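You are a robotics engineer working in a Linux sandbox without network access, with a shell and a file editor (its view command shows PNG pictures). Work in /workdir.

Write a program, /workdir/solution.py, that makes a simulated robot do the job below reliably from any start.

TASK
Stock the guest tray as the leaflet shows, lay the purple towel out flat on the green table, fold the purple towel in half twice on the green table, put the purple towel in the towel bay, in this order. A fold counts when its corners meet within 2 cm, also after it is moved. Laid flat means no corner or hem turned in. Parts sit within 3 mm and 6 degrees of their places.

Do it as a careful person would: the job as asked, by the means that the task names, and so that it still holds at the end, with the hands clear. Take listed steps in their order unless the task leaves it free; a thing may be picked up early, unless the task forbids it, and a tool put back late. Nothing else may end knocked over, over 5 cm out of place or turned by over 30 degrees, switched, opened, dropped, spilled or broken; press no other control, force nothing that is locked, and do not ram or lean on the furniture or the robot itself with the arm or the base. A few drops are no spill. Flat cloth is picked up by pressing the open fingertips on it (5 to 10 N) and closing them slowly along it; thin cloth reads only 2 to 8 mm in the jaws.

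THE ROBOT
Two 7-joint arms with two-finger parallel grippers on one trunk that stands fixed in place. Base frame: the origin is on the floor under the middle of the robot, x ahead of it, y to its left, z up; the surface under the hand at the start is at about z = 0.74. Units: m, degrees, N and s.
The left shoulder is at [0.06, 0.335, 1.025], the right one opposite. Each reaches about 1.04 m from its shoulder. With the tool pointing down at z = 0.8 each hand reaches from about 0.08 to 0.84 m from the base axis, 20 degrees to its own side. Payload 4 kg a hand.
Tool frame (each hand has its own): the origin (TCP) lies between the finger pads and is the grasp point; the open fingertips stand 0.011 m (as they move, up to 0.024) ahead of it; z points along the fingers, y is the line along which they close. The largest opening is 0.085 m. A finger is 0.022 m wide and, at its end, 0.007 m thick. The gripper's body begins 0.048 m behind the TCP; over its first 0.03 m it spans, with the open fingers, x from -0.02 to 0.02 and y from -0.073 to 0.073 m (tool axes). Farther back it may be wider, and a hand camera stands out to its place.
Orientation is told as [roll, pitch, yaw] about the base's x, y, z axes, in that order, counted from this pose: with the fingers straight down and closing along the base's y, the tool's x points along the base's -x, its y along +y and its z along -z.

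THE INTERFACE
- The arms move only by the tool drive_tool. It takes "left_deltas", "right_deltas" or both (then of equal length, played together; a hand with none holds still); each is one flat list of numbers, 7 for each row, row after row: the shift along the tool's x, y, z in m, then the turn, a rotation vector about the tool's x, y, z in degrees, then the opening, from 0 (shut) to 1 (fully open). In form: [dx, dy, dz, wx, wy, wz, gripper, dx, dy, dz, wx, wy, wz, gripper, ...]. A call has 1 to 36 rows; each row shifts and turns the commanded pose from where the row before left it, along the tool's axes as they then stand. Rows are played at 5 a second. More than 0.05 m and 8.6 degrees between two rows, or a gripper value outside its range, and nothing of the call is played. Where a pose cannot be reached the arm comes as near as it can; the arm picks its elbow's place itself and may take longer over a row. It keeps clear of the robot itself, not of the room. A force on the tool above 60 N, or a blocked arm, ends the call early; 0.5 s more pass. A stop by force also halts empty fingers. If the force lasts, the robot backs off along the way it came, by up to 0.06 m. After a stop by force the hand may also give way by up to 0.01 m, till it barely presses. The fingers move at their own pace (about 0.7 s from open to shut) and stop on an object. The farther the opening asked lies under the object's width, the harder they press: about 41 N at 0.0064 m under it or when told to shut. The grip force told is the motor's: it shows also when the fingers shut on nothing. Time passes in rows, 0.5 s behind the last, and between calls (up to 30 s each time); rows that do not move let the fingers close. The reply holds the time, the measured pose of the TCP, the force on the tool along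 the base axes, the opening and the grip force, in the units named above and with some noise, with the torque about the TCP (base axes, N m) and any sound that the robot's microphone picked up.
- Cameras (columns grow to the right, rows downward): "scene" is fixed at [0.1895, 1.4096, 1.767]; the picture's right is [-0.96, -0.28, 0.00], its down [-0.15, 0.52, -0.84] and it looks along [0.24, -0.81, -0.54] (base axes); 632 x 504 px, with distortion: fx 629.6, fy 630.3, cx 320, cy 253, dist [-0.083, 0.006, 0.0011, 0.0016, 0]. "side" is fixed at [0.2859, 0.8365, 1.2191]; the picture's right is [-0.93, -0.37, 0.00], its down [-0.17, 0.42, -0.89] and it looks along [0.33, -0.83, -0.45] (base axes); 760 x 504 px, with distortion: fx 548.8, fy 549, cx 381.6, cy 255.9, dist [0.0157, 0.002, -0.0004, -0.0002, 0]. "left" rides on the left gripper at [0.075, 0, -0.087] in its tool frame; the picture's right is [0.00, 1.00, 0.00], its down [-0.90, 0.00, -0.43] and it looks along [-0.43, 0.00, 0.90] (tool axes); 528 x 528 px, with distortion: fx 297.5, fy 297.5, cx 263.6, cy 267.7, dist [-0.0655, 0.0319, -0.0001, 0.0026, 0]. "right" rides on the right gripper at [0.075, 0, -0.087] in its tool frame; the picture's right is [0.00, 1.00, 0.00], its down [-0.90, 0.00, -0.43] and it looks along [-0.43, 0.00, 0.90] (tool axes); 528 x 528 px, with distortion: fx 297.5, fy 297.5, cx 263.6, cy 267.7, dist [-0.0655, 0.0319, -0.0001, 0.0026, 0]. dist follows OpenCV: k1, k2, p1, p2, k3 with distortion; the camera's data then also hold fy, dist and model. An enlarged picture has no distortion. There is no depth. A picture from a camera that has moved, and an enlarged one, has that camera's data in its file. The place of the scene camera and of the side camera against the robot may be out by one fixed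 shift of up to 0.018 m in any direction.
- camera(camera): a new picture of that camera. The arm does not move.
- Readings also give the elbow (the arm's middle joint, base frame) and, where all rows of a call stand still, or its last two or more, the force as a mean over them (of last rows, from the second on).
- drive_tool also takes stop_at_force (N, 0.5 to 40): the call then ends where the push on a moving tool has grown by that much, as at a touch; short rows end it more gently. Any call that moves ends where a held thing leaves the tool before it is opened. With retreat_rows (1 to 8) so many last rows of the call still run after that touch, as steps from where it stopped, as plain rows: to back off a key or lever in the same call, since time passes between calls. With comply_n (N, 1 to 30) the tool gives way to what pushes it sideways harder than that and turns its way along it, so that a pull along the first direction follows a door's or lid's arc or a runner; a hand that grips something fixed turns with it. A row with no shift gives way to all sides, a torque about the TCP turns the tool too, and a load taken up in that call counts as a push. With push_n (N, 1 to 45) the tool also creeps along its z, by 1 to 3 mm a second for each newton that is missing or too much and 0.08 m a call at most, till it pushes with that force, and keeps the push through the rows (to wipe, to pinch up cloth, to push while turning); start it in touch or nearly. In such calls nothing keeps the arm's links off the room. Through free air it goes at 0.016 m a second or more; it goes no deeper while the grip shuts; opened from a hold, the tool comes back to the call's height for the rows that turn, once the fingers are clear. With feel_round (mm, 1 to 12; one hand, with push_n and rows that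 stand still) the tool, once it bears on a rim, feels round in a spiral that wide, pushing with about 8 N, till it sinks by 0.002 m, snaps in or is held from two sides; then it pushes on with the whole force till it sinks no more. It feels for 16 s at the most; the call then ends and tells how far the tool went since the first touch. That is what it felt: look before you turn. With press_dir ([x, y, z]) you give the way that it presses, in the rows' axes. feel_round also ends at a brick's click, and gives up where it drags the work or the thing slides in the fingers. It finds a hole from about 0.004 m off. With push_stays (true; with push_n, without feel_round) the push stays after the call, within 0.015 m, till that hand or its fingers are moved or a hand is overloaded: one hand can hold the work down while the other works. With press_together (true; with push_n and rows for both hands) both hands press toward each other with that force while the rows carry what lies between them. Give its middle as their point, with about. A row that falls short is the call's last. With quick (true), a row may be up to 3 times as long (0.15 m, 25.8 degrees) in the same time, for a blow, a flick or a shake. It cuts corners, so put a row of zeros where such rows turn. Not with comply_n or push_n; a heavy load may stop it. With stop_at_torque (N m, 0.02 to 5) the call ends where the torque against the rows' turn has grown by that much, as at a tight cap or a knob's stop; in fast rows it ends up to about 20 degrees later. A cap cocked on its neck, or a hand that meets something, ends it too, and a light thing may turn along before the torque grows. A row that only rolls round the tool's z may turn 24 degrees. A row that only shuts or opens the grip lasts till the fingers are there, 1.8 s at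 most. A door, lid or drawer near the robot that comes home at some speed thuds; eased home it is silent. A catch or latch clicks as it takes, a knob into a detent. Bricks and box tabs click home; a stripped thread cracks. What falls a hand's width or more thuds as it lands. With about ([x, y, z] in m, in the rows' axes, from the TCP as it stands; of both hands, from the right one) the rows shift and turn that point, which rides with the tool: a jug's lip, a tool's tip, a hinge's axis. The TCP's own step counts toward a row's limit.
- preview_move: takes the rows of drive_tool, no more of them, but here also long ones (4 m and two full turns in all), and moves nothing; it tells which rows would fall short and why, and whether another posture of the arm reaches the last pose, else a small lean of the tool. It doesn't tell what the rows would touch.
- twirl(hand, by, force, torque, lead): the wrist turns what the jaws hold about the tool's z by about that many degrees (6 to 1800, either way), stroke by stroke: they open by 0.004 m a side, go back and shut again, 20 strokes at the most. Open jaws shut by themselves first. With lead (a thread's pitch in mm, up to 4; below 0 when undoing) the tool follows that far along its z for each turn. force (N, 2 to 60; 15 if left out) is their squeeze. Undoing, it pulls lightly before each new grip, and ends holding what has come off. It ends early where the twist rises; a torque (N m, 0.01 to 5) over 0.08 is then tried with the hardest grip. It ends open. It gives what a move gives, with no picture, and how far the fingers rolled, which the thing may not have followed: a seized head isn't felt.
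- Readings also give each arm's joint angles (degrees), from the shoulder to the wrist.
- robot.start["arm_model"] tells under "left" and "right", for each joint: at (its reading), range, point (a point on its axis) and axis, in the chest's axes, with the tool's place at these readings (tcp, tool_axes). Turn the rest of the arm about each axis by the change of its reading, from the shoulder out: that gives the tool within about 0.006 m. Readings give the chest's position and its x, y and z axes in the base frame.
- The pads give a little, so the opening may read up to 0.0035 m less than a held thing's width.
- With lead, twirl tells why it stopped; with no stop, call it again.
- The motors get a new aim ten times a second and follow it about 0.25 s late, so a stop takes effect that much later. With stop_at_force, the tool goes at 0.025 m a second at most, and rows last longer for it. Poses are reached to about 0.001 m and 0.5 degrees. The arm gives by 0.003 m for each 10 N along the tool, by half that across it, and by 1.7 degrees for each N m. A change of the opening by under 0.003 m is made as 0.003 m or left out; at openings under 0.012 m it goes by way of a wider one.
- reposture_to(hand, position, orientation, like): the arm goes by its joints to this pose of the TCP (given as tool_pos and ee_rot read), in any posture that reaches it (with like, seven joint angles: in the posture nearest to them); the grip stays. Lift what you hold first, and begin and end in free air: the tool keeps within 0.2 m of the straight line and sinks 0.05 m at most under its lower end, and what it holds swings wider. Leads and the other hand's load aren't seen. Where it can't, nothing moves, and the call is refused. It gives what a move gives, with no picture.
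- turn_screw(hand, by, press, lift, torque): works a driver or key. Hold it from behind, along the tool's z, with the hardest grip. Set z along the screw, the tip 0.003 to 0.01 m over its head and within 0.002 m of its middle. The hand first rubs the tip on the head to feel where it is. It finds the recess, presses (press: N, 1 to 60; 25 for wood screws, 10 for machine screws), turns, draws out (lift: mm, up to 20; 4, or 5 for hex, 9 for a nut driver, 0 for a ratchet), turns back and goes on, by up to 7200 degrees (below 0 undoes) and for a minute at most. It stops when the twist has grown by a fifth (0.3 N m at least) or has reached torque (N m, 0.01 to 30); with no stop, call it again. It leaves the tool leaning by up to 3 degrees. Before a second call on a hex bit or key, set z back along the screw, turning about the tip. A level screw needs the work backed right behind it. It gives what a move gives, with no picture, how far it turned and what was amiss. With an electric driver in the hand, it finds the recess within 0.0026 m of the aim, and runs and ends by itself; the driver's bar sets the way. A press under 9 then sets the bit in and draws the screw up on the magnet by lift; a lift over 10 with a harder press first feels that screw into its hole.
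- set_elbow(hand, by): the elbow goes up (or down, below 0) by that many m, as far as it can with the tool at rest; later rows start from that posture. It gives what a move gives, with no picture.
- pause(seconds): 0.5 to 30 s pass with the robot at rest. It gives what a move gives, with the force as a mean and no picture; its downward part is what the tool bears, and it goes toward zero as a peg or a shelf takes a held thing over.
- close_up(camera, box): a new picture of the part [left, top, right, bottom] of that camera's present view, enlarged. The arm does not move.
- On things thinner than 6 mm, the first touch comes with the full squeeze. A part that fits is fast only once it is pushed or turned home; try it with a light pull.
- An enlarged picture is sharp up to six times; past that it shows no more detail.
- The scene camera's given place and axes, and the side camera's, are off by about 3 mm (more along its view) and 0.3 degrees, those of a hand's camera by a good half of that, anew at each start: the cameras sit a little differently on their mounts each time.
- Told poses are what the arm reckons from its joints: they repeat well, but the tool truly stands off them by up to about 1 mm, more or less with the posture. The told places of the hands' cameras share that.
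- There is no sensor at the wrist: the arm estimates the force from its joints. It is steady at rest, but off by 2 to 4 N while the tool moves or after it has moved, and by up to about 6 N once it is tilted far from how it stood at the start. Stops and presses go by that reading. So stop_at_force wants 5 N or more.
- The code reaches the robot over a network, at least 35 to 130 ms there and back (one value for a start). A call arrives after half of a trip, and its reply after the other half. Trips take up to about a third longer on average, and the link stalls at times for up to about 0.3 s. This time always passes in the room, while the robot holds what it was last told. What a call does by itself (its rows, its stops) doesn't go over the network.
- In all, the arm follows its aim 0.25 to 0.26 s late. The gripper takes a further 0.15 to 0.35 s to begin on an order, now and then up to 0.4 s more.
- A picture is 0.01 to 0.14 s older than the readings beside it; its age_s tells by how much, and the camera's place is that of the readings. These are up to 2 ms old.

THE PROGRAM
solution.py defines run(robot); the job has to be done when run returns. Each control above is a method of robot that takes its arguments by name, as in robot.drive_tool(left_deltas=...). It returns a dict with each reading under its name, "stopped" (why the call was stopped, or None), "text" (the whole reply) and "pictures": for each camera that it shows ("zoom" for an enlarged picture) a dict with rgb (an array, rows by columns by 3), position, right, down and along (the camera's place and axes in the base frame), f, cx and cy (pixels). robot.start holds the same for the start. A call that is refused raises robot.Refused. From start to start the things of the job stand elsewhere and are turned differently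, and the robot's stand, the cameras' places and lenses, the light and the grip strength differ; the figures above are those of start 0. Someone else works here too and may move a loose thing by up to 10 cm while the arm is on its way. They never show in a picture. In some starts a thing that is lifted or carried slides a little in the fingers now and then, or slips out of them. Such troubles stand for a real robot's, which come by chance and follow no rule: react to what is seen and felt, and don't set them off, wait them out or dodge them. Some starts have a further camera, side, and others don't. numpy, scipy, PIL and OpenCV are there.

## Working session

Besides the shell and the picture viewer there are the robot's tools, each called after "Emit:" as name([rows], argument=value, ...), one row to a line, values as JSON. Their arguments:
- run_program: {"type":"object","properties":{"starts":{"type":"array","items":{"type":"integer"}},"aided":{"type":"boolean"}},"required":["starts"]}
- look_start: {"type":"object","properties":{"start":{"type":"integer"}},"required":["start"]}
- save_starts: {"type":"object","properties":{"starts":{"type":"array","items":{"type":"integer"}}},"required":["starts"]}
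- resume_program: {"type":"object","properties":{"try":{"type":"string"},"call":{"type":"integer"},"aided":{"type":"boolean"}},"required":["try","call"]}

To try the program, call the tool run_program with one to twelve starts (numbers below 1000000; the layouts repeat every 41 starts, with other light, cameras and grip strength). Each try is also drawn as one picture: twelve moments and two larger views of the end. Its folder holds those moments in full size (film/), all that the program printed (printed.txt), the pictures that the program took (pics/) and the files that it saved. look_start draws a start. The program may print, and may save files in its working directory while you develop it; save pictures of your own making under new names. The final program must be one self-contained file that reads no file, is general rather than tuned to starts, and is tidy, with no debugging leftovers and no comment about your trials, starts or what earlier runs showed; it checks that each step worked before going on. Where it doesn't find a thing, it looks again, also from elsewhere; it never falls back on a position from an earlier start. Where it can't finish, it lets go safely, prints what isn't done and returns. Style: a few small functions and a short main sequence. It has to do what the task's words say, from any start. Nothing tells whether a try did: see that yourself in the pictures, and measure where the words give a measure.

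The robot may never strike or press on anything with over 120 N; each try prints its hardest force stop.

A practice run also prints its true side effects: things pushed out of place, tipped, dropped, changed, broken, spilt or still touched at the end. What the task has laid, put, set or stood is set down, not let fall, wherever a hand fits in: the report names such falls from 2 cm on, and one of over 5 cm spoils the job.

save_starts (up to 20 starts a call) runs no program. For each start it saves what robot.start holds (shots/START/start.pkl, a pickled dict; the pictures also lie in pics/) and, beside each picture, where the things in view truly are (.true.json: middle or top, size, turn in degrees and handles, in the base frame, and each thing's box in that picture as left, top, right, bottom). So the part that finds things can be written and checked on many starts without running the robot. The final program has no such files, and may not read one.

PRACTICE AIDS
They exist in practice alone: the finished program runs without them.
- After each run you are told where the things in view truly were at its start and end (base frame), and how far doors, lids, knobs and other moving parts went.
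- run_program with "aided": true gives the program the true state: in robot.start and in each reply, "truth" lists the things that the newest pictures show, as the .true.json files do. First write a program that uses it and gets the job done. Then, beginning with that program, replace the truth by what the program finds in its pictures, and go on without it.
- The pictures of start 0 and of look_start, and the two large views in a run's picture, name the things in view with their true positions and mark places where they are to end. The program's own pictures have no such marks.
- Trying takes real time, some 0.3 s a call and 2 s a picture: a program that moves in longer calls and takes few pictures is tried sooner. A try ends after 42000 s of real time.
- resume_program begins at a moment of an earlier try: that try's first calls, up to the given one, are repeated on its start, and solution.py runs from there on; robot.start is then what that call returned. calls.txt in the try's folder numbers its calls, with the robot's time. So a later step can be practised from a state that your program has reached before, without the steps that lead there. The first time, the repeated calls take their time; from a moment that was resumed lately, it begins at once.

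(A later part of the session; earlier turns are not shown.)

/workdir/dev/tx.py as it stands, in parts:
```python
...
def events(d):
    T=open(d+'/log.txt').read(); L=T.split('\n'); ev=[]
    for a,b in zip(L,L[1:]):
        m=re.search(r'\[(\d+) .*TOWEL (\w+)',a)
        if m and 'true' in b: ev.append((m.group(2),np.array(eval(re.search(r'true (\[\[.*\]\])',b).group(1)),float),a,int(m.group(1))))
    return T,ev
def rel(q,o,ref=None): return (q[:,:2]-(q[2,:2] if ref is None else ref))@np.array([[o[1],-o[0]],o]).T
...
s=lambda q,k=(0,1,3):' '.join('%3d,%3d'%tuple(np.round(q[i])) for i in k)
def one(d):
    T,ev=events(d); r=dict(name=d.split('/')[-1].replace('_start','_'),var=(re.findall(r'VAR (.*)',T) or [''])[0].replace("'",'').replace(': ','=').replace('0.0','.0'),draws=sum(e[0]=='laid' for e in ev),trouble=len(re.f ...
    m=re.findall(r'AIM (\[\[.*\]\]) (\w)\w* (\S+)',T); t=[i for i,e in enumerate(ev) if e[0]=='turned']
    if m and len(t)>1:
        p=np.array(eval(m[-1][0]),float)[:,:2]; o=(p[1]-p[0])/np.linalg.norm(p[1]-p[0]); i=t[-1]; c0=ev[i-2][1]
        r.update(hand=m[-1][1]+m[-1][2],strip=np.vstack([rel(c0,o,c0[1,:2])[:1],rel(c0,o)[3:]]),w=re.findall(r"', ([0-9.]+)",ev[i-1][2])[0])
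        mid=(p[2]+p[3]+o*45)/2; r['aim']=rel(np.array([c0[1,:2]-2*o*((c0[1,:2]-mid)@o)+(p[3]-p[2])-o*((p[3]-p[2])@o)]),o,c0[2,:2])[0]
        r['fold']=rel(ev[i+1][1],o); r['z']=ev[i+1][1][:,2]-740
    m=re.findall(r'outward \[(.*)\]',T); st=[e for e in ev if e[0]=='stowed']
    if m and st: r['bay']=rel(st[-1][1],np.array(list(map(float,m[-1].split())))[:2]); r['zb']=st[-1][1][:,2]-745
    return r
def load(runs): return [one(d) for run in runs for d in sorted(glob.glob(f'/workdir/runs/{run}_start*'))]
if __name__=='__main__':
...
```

```bash
cd /workdir/dev && cat > f3.py <<'E'
from tx import *
rows=[]
for run in sys.argv[1:]:
  for d in sorted(glob.glob(f'/workdir/runs/{run}_start*')):
    try: T,ev=events(d)
    except Exception: continue
    m=re.findall(r'AIM (\[\[.*\]\]) (\w)\w* (\S+)',T); t=[i for i,e in enumerate(ev) if e[0]=='turned']
    if not(m and len(t)>1): continue
    i=t[-1]; p=np.array(eval(m[-1][0]),float)[:,:2]; o=(p[1]-p[0])/np.linalg.norm(p[1]-p[0])
    c0=ev[i-2][1]; pin=ev[i-1]
    w=re.findall(r"', ([0-9.]+), 'G([0-9.]+)'",pin[2])
    if not w: continue
    print(d.split('/')[-1].replace('_start','_').ljust(8),m[-1][1]+m[-1][2].ljust(2),'AB',s(rel(c0,o,c0[1,:2]),(0,)),'w',w[0],'Bmove',s(rel(pin[1],o,c0[1,:2]),(1,)),'Amove',s(rel(pin[1],o,c0[0,:2]),(0,)),'zA',pin[1][0,2],ev[i][1][0,2],'fold',s(rel(ev[i+1][1],o)),'edge-B',np.round((p[2]-c0[1,:2])@np.array([[o[1],-o[0]],o]).T))
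E
python3 f3.py 076 077 080 081 083 084 085 086
```

```text
076_533  l1  AB  -5, 15 w ('0.0084', '16.1') Bmove -31, 11 Amove   4, 22 zA 777.0 800.0 fold   5,  4   3,  5  -2,  1 edge-B [-68.  10.]
076_536  l1  AB   3, 15 w ('0.0076', '16.9') Bmove -30, 10 Amove   0, 17 zA 779.0 803.0 fold   8,  9  -3,  9   4,  0 edge-B [-62.   7.]
076_539  l1  AB   5, 14 w ('0.0073', '19.6') Bmove -29,  7 Amove  -6, 11 zA 776.0 801.0 fold   2,  6  -2, -2   3, -4 edge-B [-61.   4.]
076_543  r1  AB   5, 19 w ('0.0071', '19.4') Bmove -23,  9 Amove  -5,  4 zA 758.0 789.0 fold  -1, -1  -9,  9  -3,  1 edge-B [-63.   3.]
076_551  l1  AB   1, 17 w ('0.0076', '16.2') Bmove -28, 11 Amove  -2,  9 zA 768.0 800.0 fold   4,  6  -3,  3   4, -3 edge-B [-63.   7.]
076_553  l1  AB -13, 18 w ('0.0064', '37.9') Bmove -28,  4 Amove   1, 28 zA 782.0 800.0 fold   1,  7   9, -4  -6, -1 edge-B [-71.   3.]
076_556  l1  AB  -9, 20 w ('0.0072', '15.4') Bmove -22,  9 Amove   0, 11 zA 766.0 796.0 fold  -2,  5   6, -3  -5, -3 edge-B [-70.   6.]
076_557  l1  AB -14,  2 w ('0.0077', '26.5') Bmove -25, 11 Amove   6, 45 zA 787.0 802.0 fold   4,  8   6, -2   6, -3 edge-B [-68.   3.]
076_563  l1  AB   3, 18 w ('0.0072', '30.4') Bmove -23,  7 Amove  -2,  9 zA 766.0 785.0 fold   0,  1  -7, 10  -6,  0 edge-B [-63.   0.]
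076_565  r1  AB  -1, 13 w ('0.0076', '23.1') Bmove -26,  4 Amove  -2, 11 zA 778.0 798.0 fold   5,  6   0,  3   2, -1 edge-B [-65.   3.]
076_568  r1  AB  17, 18 w ('0.0077', '28.3') Bmove -17, 13 Amove  -5,  8 zA 751.0 781.0 fold  10,-12  -8, -8   1, -4 edge-B [-56.   1.]
076_573  r1  AB  -8, 21 w ('0.0068', '27.7') Bmove -27,  5 Amove   6,  9 zA 768.0 787.0 fold  -1, -2  -4,  7 -13,  0 edge-B [-69.   1.]
077_574  l1  AB   2, 10 w ('0.0072', '30.1') Bmove -31, 10 Amove  -7, 12 zA 774.0 805.0 fold   7,  5  -1,  0   2,  3 edge-B [-65.   8.]
077_577  l1  AB   0, 16 w ('0.0084', '22.7') Bmove -11, 35 Amove  -1, 18 zA 779.0 805.0 fold   4,  9  -5,  7  -1, -4 edge-B [-64.   5.]
077_580  l1  AB   2, 12 w ('0.0067', '29.8') Bmove -33,  8 Amove   1, 28 zA 782.0 805.0 fold   5, 12  -3,  9   5, -1 edge-B [-64.   4.]
077_584  r1  AB   0, 12 w ('0.0075', '20.6') Bmove -30,  5 Amove  -5,  8 zA 777.0 802.0 fold   3,  9  -3,  5   3, -4 edge-B [-65.   3.]
077_592  l1  AB  14, 14 w ('0.0068', '24.3') Bmove -26,  9 Amove  -9,  7 zA 772.0 804.0 fold   9,  7  -4,  5   1, -2 edge-B [-62.   5.]
077_594  l1  AB   7, 14 w ('0.0072', '29.5') Bmove -26,  8 Amove  -6, 11 zA 763.0 780.0 fold   7, -7  -1, -5   4, -1 edge-B [-63.   2.]
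077_597  l1  AB   9, 18 w ('0.0073', '26.1') Bmove -27, 11 Amove  -2, 12 zA 763.0 786.0 fold   4,  4 -11, 13 -10, 10 edge-B [-59.   5.]
077_598  l1  AB   4, 17 w ('0.0084', '19.5') Bmove -32, 21 Amove  -4, 13 zA 772.0 802.0 fold   2, 12   1,  8  -1, -2 edge-B [-63.   3.]
077_604  r1  AB   1, 16 w ('0.0072', '35.5') Bmove -19,  3 Amove  -1,  7 zA 767.0 790.0 fold   6,  3   1,  1   3, -1 edge-B [-65.  -3.]
077_606  r1  AB   8, 13 w ('0.0071', '22.9') Bmove -28,  7 Amove -19,  2 zA 760.0 805.0 fold   5,  9  -1,  1   3, -4 edge-B [-63.   6.]
077_609  r1  AB   3, 10 w ('0.0076', '14.7') Bmove -27,  3 Amove   0,  9 zA 775.0 797.0 fold   6, 14  -4,  9   4,  0 edge-B [-61.  -1.]
077_614  r1  AB   1, 17 w ('0.0075', '25.4') Bmove -22,  5 Amove  -3, 10 zA 768.0 787.0 fold   5, -5   0,  0  -4, -1 edge-B [-68.  -2.]
080_616  l1  AB  -3, 10 w ('0.008', '18.4') Bmove -20, 10 Amove  -3,  8 zA 767.0 800.0 fold   4,  7   5, -1   2, -6 edge-B [-67.   3.]
080_617  l1  AB  -2, 11 w ('0.0072', '25.2') Bmove -28, 11 Amove   0, 16 zA 777.0 803.0 fold   7,  4  -3, -2   6, -6 edge-B [-64.   7.]
080_619  l1  AB   5, 15 w ('0.0081', '20.3') Bmove -27,  9 Amove  -5, 11 zA 769.0 795.0 fold   6, -6  -1, -6   6, -5 edge-B [-62.   6.]
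080_620  l1  AB  -1, 15 w ('0.0081', '24.5') Bmove -29, 12 Amove   0, 16 zA 769.0 793.0 fold   8, -4   5, -2   5, -1 edge-B [-67.   5.]
080_623  l1  AB   2, 16 w ('0.0084', '16.0') Bmove -32,  8 Amove  -2, 12 zA 771.0 799.0 fold   5, -3  -2, -1   1, -1 edge-B [-64.   7.]
080_627  r1  AB  -2,  8 w ('0.0072', '34.8') Bmove -27, 10 Amove   1, 20 zA 774.0 799.0 fold   9,  0   5, -8   6,-10 edge-B [-66.   4.]
080_629  l1  AB  -3, 15 w ('0.0084', '16.9') Bmove -29,  7 Amove   0, 17 zA 778.0 797.0 fold   3, -1   3, -4  -5, -7 edge-B [-68.   4.]
080_634  l1  AB   5, 15 w ('0.0085', '10.9') Bmove -26,  7 Amove  -5, 11 zA 775.0 798.0 fold   7, -1   2, -3   4, -4 edge-B [-62.   2.]
080_636  l1  AB  -1, 18 w ('0.0083', '18.2') Bmove -28, 10 Amove   1, 15 zA 770.0 798.0 fold   4, -5   0, -3   4, -4 edge-B [-66.   7.]
080_638  l1  AB   5, 14 w ('0.0068', '29.1') Bmove -25,  8 Amove  -5,  8 zA 760.0 788.0 fold   5, -4  -2, -2   4, -5 edge-B [-61.   1.]
080_642  r1  AB   1, 11 w ('0.0067', '28.3') Bmove -29,  7 Amove  -1, 14 zA 780.0 803.0 fold   7,  7   0,  2   5, -5 edge-B [-64.   4.]
080_650  l1  AB  -1, 12 w ('0.0081', '21.4') Bmove -26,  6 Amove   0, 12 zA 771.0 798.0 fold   6, -3   1, -9   0, -3 edge-B [-65.   3.]
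081_657  l1  AB   0, 11 w ('0.0075', '23.6') Bmove -30, 10 Amove  -5, 13 zA 772.0 803.0 fold   9, -2   2, -3   3,  3 edge-B [-65.   6.]
081_658  l1  AB  -4,  7 w ('0.0076', '21.4') Bmove -25,  8 Amove  -1, 17 zA 774.0 804.0 fold   5, 12   5, -2   7, -6 edge-B [-69.   1.]
081_661  l1  AB  -1, 11 w ('0.0085', '17.8') Bmove -27,  9 Amove  -4, 13 zA 769.0 798.0 fold   5,  2   1, -3   2, -1 edge-B [-67.   6.]
081_662  l1  AB   0, 10 w ('0.008', '14.9') Bmove -33,  7 Amove  -8, 10 zA 771.0 804.0 fold   1,  7   0, -5   4, -4 edge-B [-63.   4.]
081_665  r1  AB  -3, 16 w ('0.008', '15.2') Bmove -25,  4 Amove   1, 12 zA 773.0 798.0 fold  -1,  2  -2,  1   1, -7 edge-B [-69.   2.]
081_668  r1  AB  -1, 15 w ('0.0068', '27.7') Bmove -24,  5 Amove  -1,  7 zA 765.0 789.0 fold   2,  1  -4,  8   1, -5 edge-B [-66.  -1.]
081_671  r1  AB   0, 15 w ('0.0068', '34.5') Bmove -23,  4 Amove   1, 11 zA 768.0 789.0 fold   3,  2   2,  3   4,-10 edge-B [-65.   1.]
081_674  l1  AB  -2, 11 w ('0.0081', '24.2') Bmove -26,  5 Amove  -2, 13 zA 775.0 795.0 fold   3, -1  -3, -5   3, -6 edge-B [-67.   2.]
081_678  l1  AB   3, 12 w ('0.0072', '23.8') Bmove -29,  8 Amove   0, 22 zA 780.0 803.0 fold   2,  4  -4, -1   1, -5 edge-B [-63.   3.]
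081_681  r1  AB   1, 11 w ('0.0069', '29.4') Bmove -27,  8 Amove   1, 17 zA 777.0 805.0 fold   1, 12  -7,  8   3, -6 edge-B [-65.   7.]
081_685  r1  AB   3, 14 w ('0.0068', '27.0') Bmove -25,  9 Amove -11,  7 zA 766.0 790.0 fold   1,  9  -4, 13  -5,  3 edge-B [-66.   5.]
081_690  l1  AB   2, 12 w ('0.008', '15.1') Bmove -29,  6 Amove   0, 13 zA 777.0 800.0 fold   0,  2 -11,  2   1, -5 edge-B [-62.   4.]
083_557  l1  AB   0, 13 w ('0.0064', '39.6') Bmove -25,  6 Amove   0, 16 zA 774.0 802.0 fold   3, 11   4,  2   4, -5 edge-B [-66.   2.]
083_573  r1  AB   0, 11 w ('0.0076', '16.6') Bmove -28,  4 Amove  -5,  8 zA 777.0 799.0 fold  -2, 10  -9, 10  -4, -4 edge-B [-65.   1.]
083_580  l1  AB   5, 12 w ('0.0077', '16.7') Bmove -27, 10 Amove   1, 20 zA 777.0 802.0 fold   1, 12  -7,  5   4, -1 edge-B [-61.   6.]
083_584  r1  AB  -2, 13 w ('0.0073', '22.6') Bmove -26,  6 Amove  -2,  9 zA 770.0 794.0 fold   4, -1  -2,  0   3,-10 edge-B [-66.   0.]
083_592  l1  AB -28, -3 w ('0.0068', '34.8') Bmove -24,  9 Amove   2, 55 zA 790.0 810.0 fold -21, 15  -3, -2  -1, -7 edge-B [-72.   2.]
083_616  l1  AB  -1, 10 w ('0.008', '20.1') Bmove -25, 11 Amove  -3, 14 zA 771.0 799.0 fold   1,  7  -4,  0   1, -6 edge-B [-67.   8.]
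083_617  l1  AB  -2, 10 w ('0.012', '29.6') Bmove -23, 12 Amove -13, 35 zA 786.0 803.0 fold -11, 11  -6,  4  -1,  1 edge-B [-68.  10.]
084_658  l1  AB  -3,  8 w ('0.0076', '21.7') Bmove -30,  8 Amove   4, 28 zA 780.0 803.0 fold   4, 12   1, -1   7, -4 edge-B [-67.   3.]
084_700  l1  AB   0, 13 w ('0.0085', '16.5') Bmove -24,  8 Amove   0, 15 zA 774.0 801.0 fold   1, -2  -5, -6   3, -7 edge-B [-66.   4.]
084_704  r1  AB  -1,  8 w ('0.008', '16.8') Bmove -29,  7 Amove  -7, 11 zA 778.0 804.0 fold   2, 12  -5,  9   3, -1 edge-B [-67.   3.]
084_708  l1  AB   1, 12 w ('0.0075', '20.0') Bmove -29, 10 Amove   0, 23 zA 777.0 801.0 fold   2,  9   0,  0   5, -5 edge-B [-65.   6.]
084_710  l1  AB  -2, 15 w ('0.0073', '28.8') Bmove -31, 10 Amove  -1, 25 zA 778.0 800.0 fold  -3,  4  -2,  1   2, -2 edge-B [-69.   4.]
084_717  l1  AB   1, 10 w ('0.0076', '26.9') Bmove -28,  7 Amove  -4, 12 zA 774.0 801.0 fold   1,  2  -3, -6   3, -3 edge-B [-64.   4.]
084_720  l1  AB   4, 15 w ('0.0067', '30.6') Bmove -26,  9 Amove  -4, 12 zA 766.0 792.0 fold   2, 10  -3,  4   1, -2 edge-B [-64.   4.]
084_723  r1  AB   2, 12 w ('0.008', '14.2') Bmove -28,  5 Amove  -5, 14 zA 780.0 805.0 fold   2, 10  -3,  4   6, -6 edge-B [-64.   3.]
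084_725  l1  AB   0, 13 w ('0.0077', '17.9') Bmove -28,  9 Amove  -3, 11 zA 771.0 798.0 fold   2,  6  -2,  5   3,  0 edge-B [-65.   4.]
084_731  l1  AB  -1,  9 w ('0.0076', '22.6') Bmove -29,  9 Amove  -1, 19 zA 774.0 800.0 fold  -1,  7  -6,  2   2, -7 edge-B [-66.   4.]
084_735  l1  AB   0,  8 w ('0.0083', '20.4') Bmove -27, 10 Amove  -6, 12 zA 770.0 805.0 fold   2, 11   0, -1   5, -3 edge-B [-65.   5.]
085_740  l1  AB   3,  4 w ('0.0081', '26.8') Bmove -26,  9 Amove -10, 11 zA 774.0 802.0 fold   2, 13  -3, -2   0, -1 edge-B [-64.   3.]
085_743  l1  AB  -3,  2 w ('0.007', '32.2') Bmove -22, 14 Amove   2, 25 zA 774.0 801.0 fold  -1, 18   1, -4   3, -3 edge-B [-69.   5.]
085_746  l1  AB   4,  3 w ('0.0077', '24.6') Bmove -29,  7 Amove   2, 33 zA 779.0 803.0 fold   0, 12 -11,  3   2, -1 edge-B [-63.   4.]
085_749  l1  AB  -1,  0 w ('0.0112', '33.0') Bmove -23,  8 Amove -18, 37 zA 791.0 801.0 fold -10, 12  -1, -6   1, -1 edge-B [-68.   3.]
085_753  r1  AB   4,  3 w ('0.0072', '29.7') Bmove -26,  7 Amove  -5, 15 zA 776.0 805.0 fold   3, 17  -3,  5   3, -1 edge-B [-63.   3.]
085_756  l1  AB  -4,  3 w ('0.0081', '39.4') Bmove -24,  9 Amove  -9, 23 zA 778.0 790.0 fold  -1, 14   3, -8   4, -5 edge-B [-70.   3.]
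085_759  l1  AB  -2,  1 w ('0.0081', '25.9') Bmove -27,  9 Amove  -6, 14 zA 772.0 803.0 fold   3, 12   0, -3  -3, -4 edge-B [-69.   1.]
085_762  l1  AB   4,  5 w ('0.0076', '30.2') Bmove -27,  7 Amove  -7, 14 zA 774.0 803.0 fold  -2, 18  -4,  5   0, -2 edge-B [-64.   3.]
085_765  r1  AB   3,  2 w ('0.0079', '42.8') Bmove -21,  8 Amove -14, 22 zA 786.0 799.0 fold -10, 21  -8,  8   3, -3 edge-B [-64.   4.]
085_768  l1  AB   4,  0 w ('0.0081', '21.2') Bmove -23,  6 Amove  -7, 14 zA 772.0 804.0 fold   1, 23  -2,  9   6, -1 edge-B [-64.   1.]
085_773  r1  AB   3,  1 w ('0.0088', '15.7') Bmove -25,  3 Amove  -5, 11 zA 773.0 803.0 fold  -1, 21  -5,  7   1,  0 edge-B [-65.  -1.]
085_778  r1  AB   1, -3 w ('0.008', '42.7') Bmove -15, 20 Amove  -8, 26 zA 775.0 788.0 fold  -3, 20  -4, -2   3, -1 edge-B [-66.   5.]
086_781  l1  AB   5,  3 w ('0.0067', '34.0') Bmove -25,  6 Amove  -4, 19 zA 777.0 806.0 fold   4, 16   0,  5   2,  2 edge-B [-65.   1.]
086_784  l1  AB   1,  2 w ('0.0084', '35.5') Bmove -24, 15 Amove -17, 22 zA 782.0 798.0 fold   4, 16   5, -4   9, -1 edge-B [-66.   7.]
086_787  l1  AB   3,  8 w ('0.008', '20.6') Bmove -30,  8 Amove   0, 25 zA 776.0 801.0 fold   3, 11  -4,  1   5, -2 edge-B [-65.   6.]
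086_790  l1  AB   6,  3 w ('0.0075', '31.6') Bmove -21, 13 Amove  -9, 16 zA 771.0 804.0 fold  -4, 39  -3, -2   4,  1 edge-B [-65.   6.]
086_794  r1  AB   8,  2 w ('0.0084', '22.7') Bmove -25, 11 Amove -11, 11 zA 769.0 802.0 fold   4, 15  -5, -1   5,  1 edge-B [-61.   5.]
086_797  l1  AB   6,  4 w ('0.0112', '32.2') Bmove -24,  9 Amove -18, 28 zA 789.0 795.0 fold  -8, 14 -10, -1  -1, -4 edge-B [-62.   6.]
086_800  l1  AB  -4,  1 w ('0.0084', '27.6') Bmove -32, 10 Amove -18, 19 zA 772.0 788.0 fold  -3, 19   1, -1  -2,  3 edge-B [-71.   8.]
086_803  l1  AB  12,  5 w ('0.0071', '33.4') Bmove -27, 15 Amove  -4, 27 zA 777.0 803.0 fold   8, 17  -2,  0   7,  1 edge-B [-59.   5.]
086_806  r1  AB   0,  1 w ('0.0073', '39.1') Bmove -20, 27 Amove  -8, 35 zA 773.0 792.0 fold  -6, 17  -4, -4   2, -6 edge-B [-65.   7.]
086_809  l1  AB   4, -1 w ('0.0072', '32.1') Bmove -27,  6 Amove -11, 11 zA 775.0 805.0 fold  10,-27  -6,-57   3, -6 edge-B [-62.   2.]
```

```bash
cd /workdir && cd dev && python3 -c "from mkvar import *; mk(dict(TOWEL, only=None, attempts=12), {}, {})" && cd .. && cat src/z_main.py && python3 -c "print([(s,s%41) for s in (812,815,818,821,824,827,831,835,840,844,850,853)])"
```

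```text
2175 solution.py


# ---------------------------------------------------------------- the job

def free_hand(scene, hand):
    """Set down whatever the hand holds, and draw the open jaws back."""
    with suppress(Trouble):
        hand.resume()
        hand.arrive()
    for _ in range(2):
        if hand.holds() and isinstance(hand.load, Part):
            with suppress(Trouble):
                put_aside(scene, hand)
                hand.play()
    if hand.holds():
        hand.shift(Z * (TABLE - hand.aim[2, 3]), stride=0.004).play(stop_at_force=6)
    if hand.load:
        hand.load.frame, hand.load.lost, hand.load.fell_at = None, True, hand.aim[:3, 3]
        hand.load = None
    if hand.aim[2, 3] < 1:
        hand.grip(max(hand.reading('width') + PUT_ROOM, 0.025))
        hand.go(within_reach(hand, backed(hand.aim, 0.05)), stride=0.02).play()


def free_hands(scene):
    """Empty both hands and park them. Each gets a second turn, since one may be in the other's way."""
    for action, hand in itertools.product((free_hand, park, park), scene.arms.hands):
        with suppress(Trouble):
            action(scene, hand)


def persist(scene, attempts, step, *arguments):
    """Do a step; after trouble, free the hands, look at everything afresh and try again."""
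    for attempt in range(attempts):
        try:
            if attempt:
                free_hands(scene)
                scene.survey(scene.tour())
                dump(scene)  #dev
            return step(scene, *arguments)
        except (Trouble, ValueError) as trouble:
            note('Trouble:', repr(trouble) if isinstance(trouble, Trouble) else traceback.format_exc())  #dev
            print(f'Trouble: {trouble}')
    raise Trouble('too many attempts')


def run(robot):
    scene = Scene(Arms(robot))
    watch(scene)  #dev
    steps = [(f'seat the {part.name}', 12, stock, part) for part in scene.parts]
    steps += [('lay the towel flat and fold it', 4, fold_toward), ('fold the towel again', 4, fold_across),
              ('put the towel in the bay', 4, stow)]
    if DEV['only']: steps = [step for step in steps if any(word in step[0] for word in DEV['only'])]  #dev
    steps = [(step[0], min(step[1], DEV['attempts']), *step[2:]) for step in steps]  #dev
    try:
        scene.settle_in()
        dump(scene)  #dev
        while steps:
            persist(scene, *steps[0][1:])
            steps.pop(0)
    except (Trouble, ValueError) as trouble:
        print(f'Stopped ({trouble}). Not done: ' + '; '.join(step[0] for step in steps))
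    free_hands(scene)
    note('end')  #dev
[(812, 33), (815, 36), (818, 39), (821, 1), (824, 4), (827, 7), (831, 11), (835, 15), (840, 20), (844, 24), (850, 30), (853, 33)]
```

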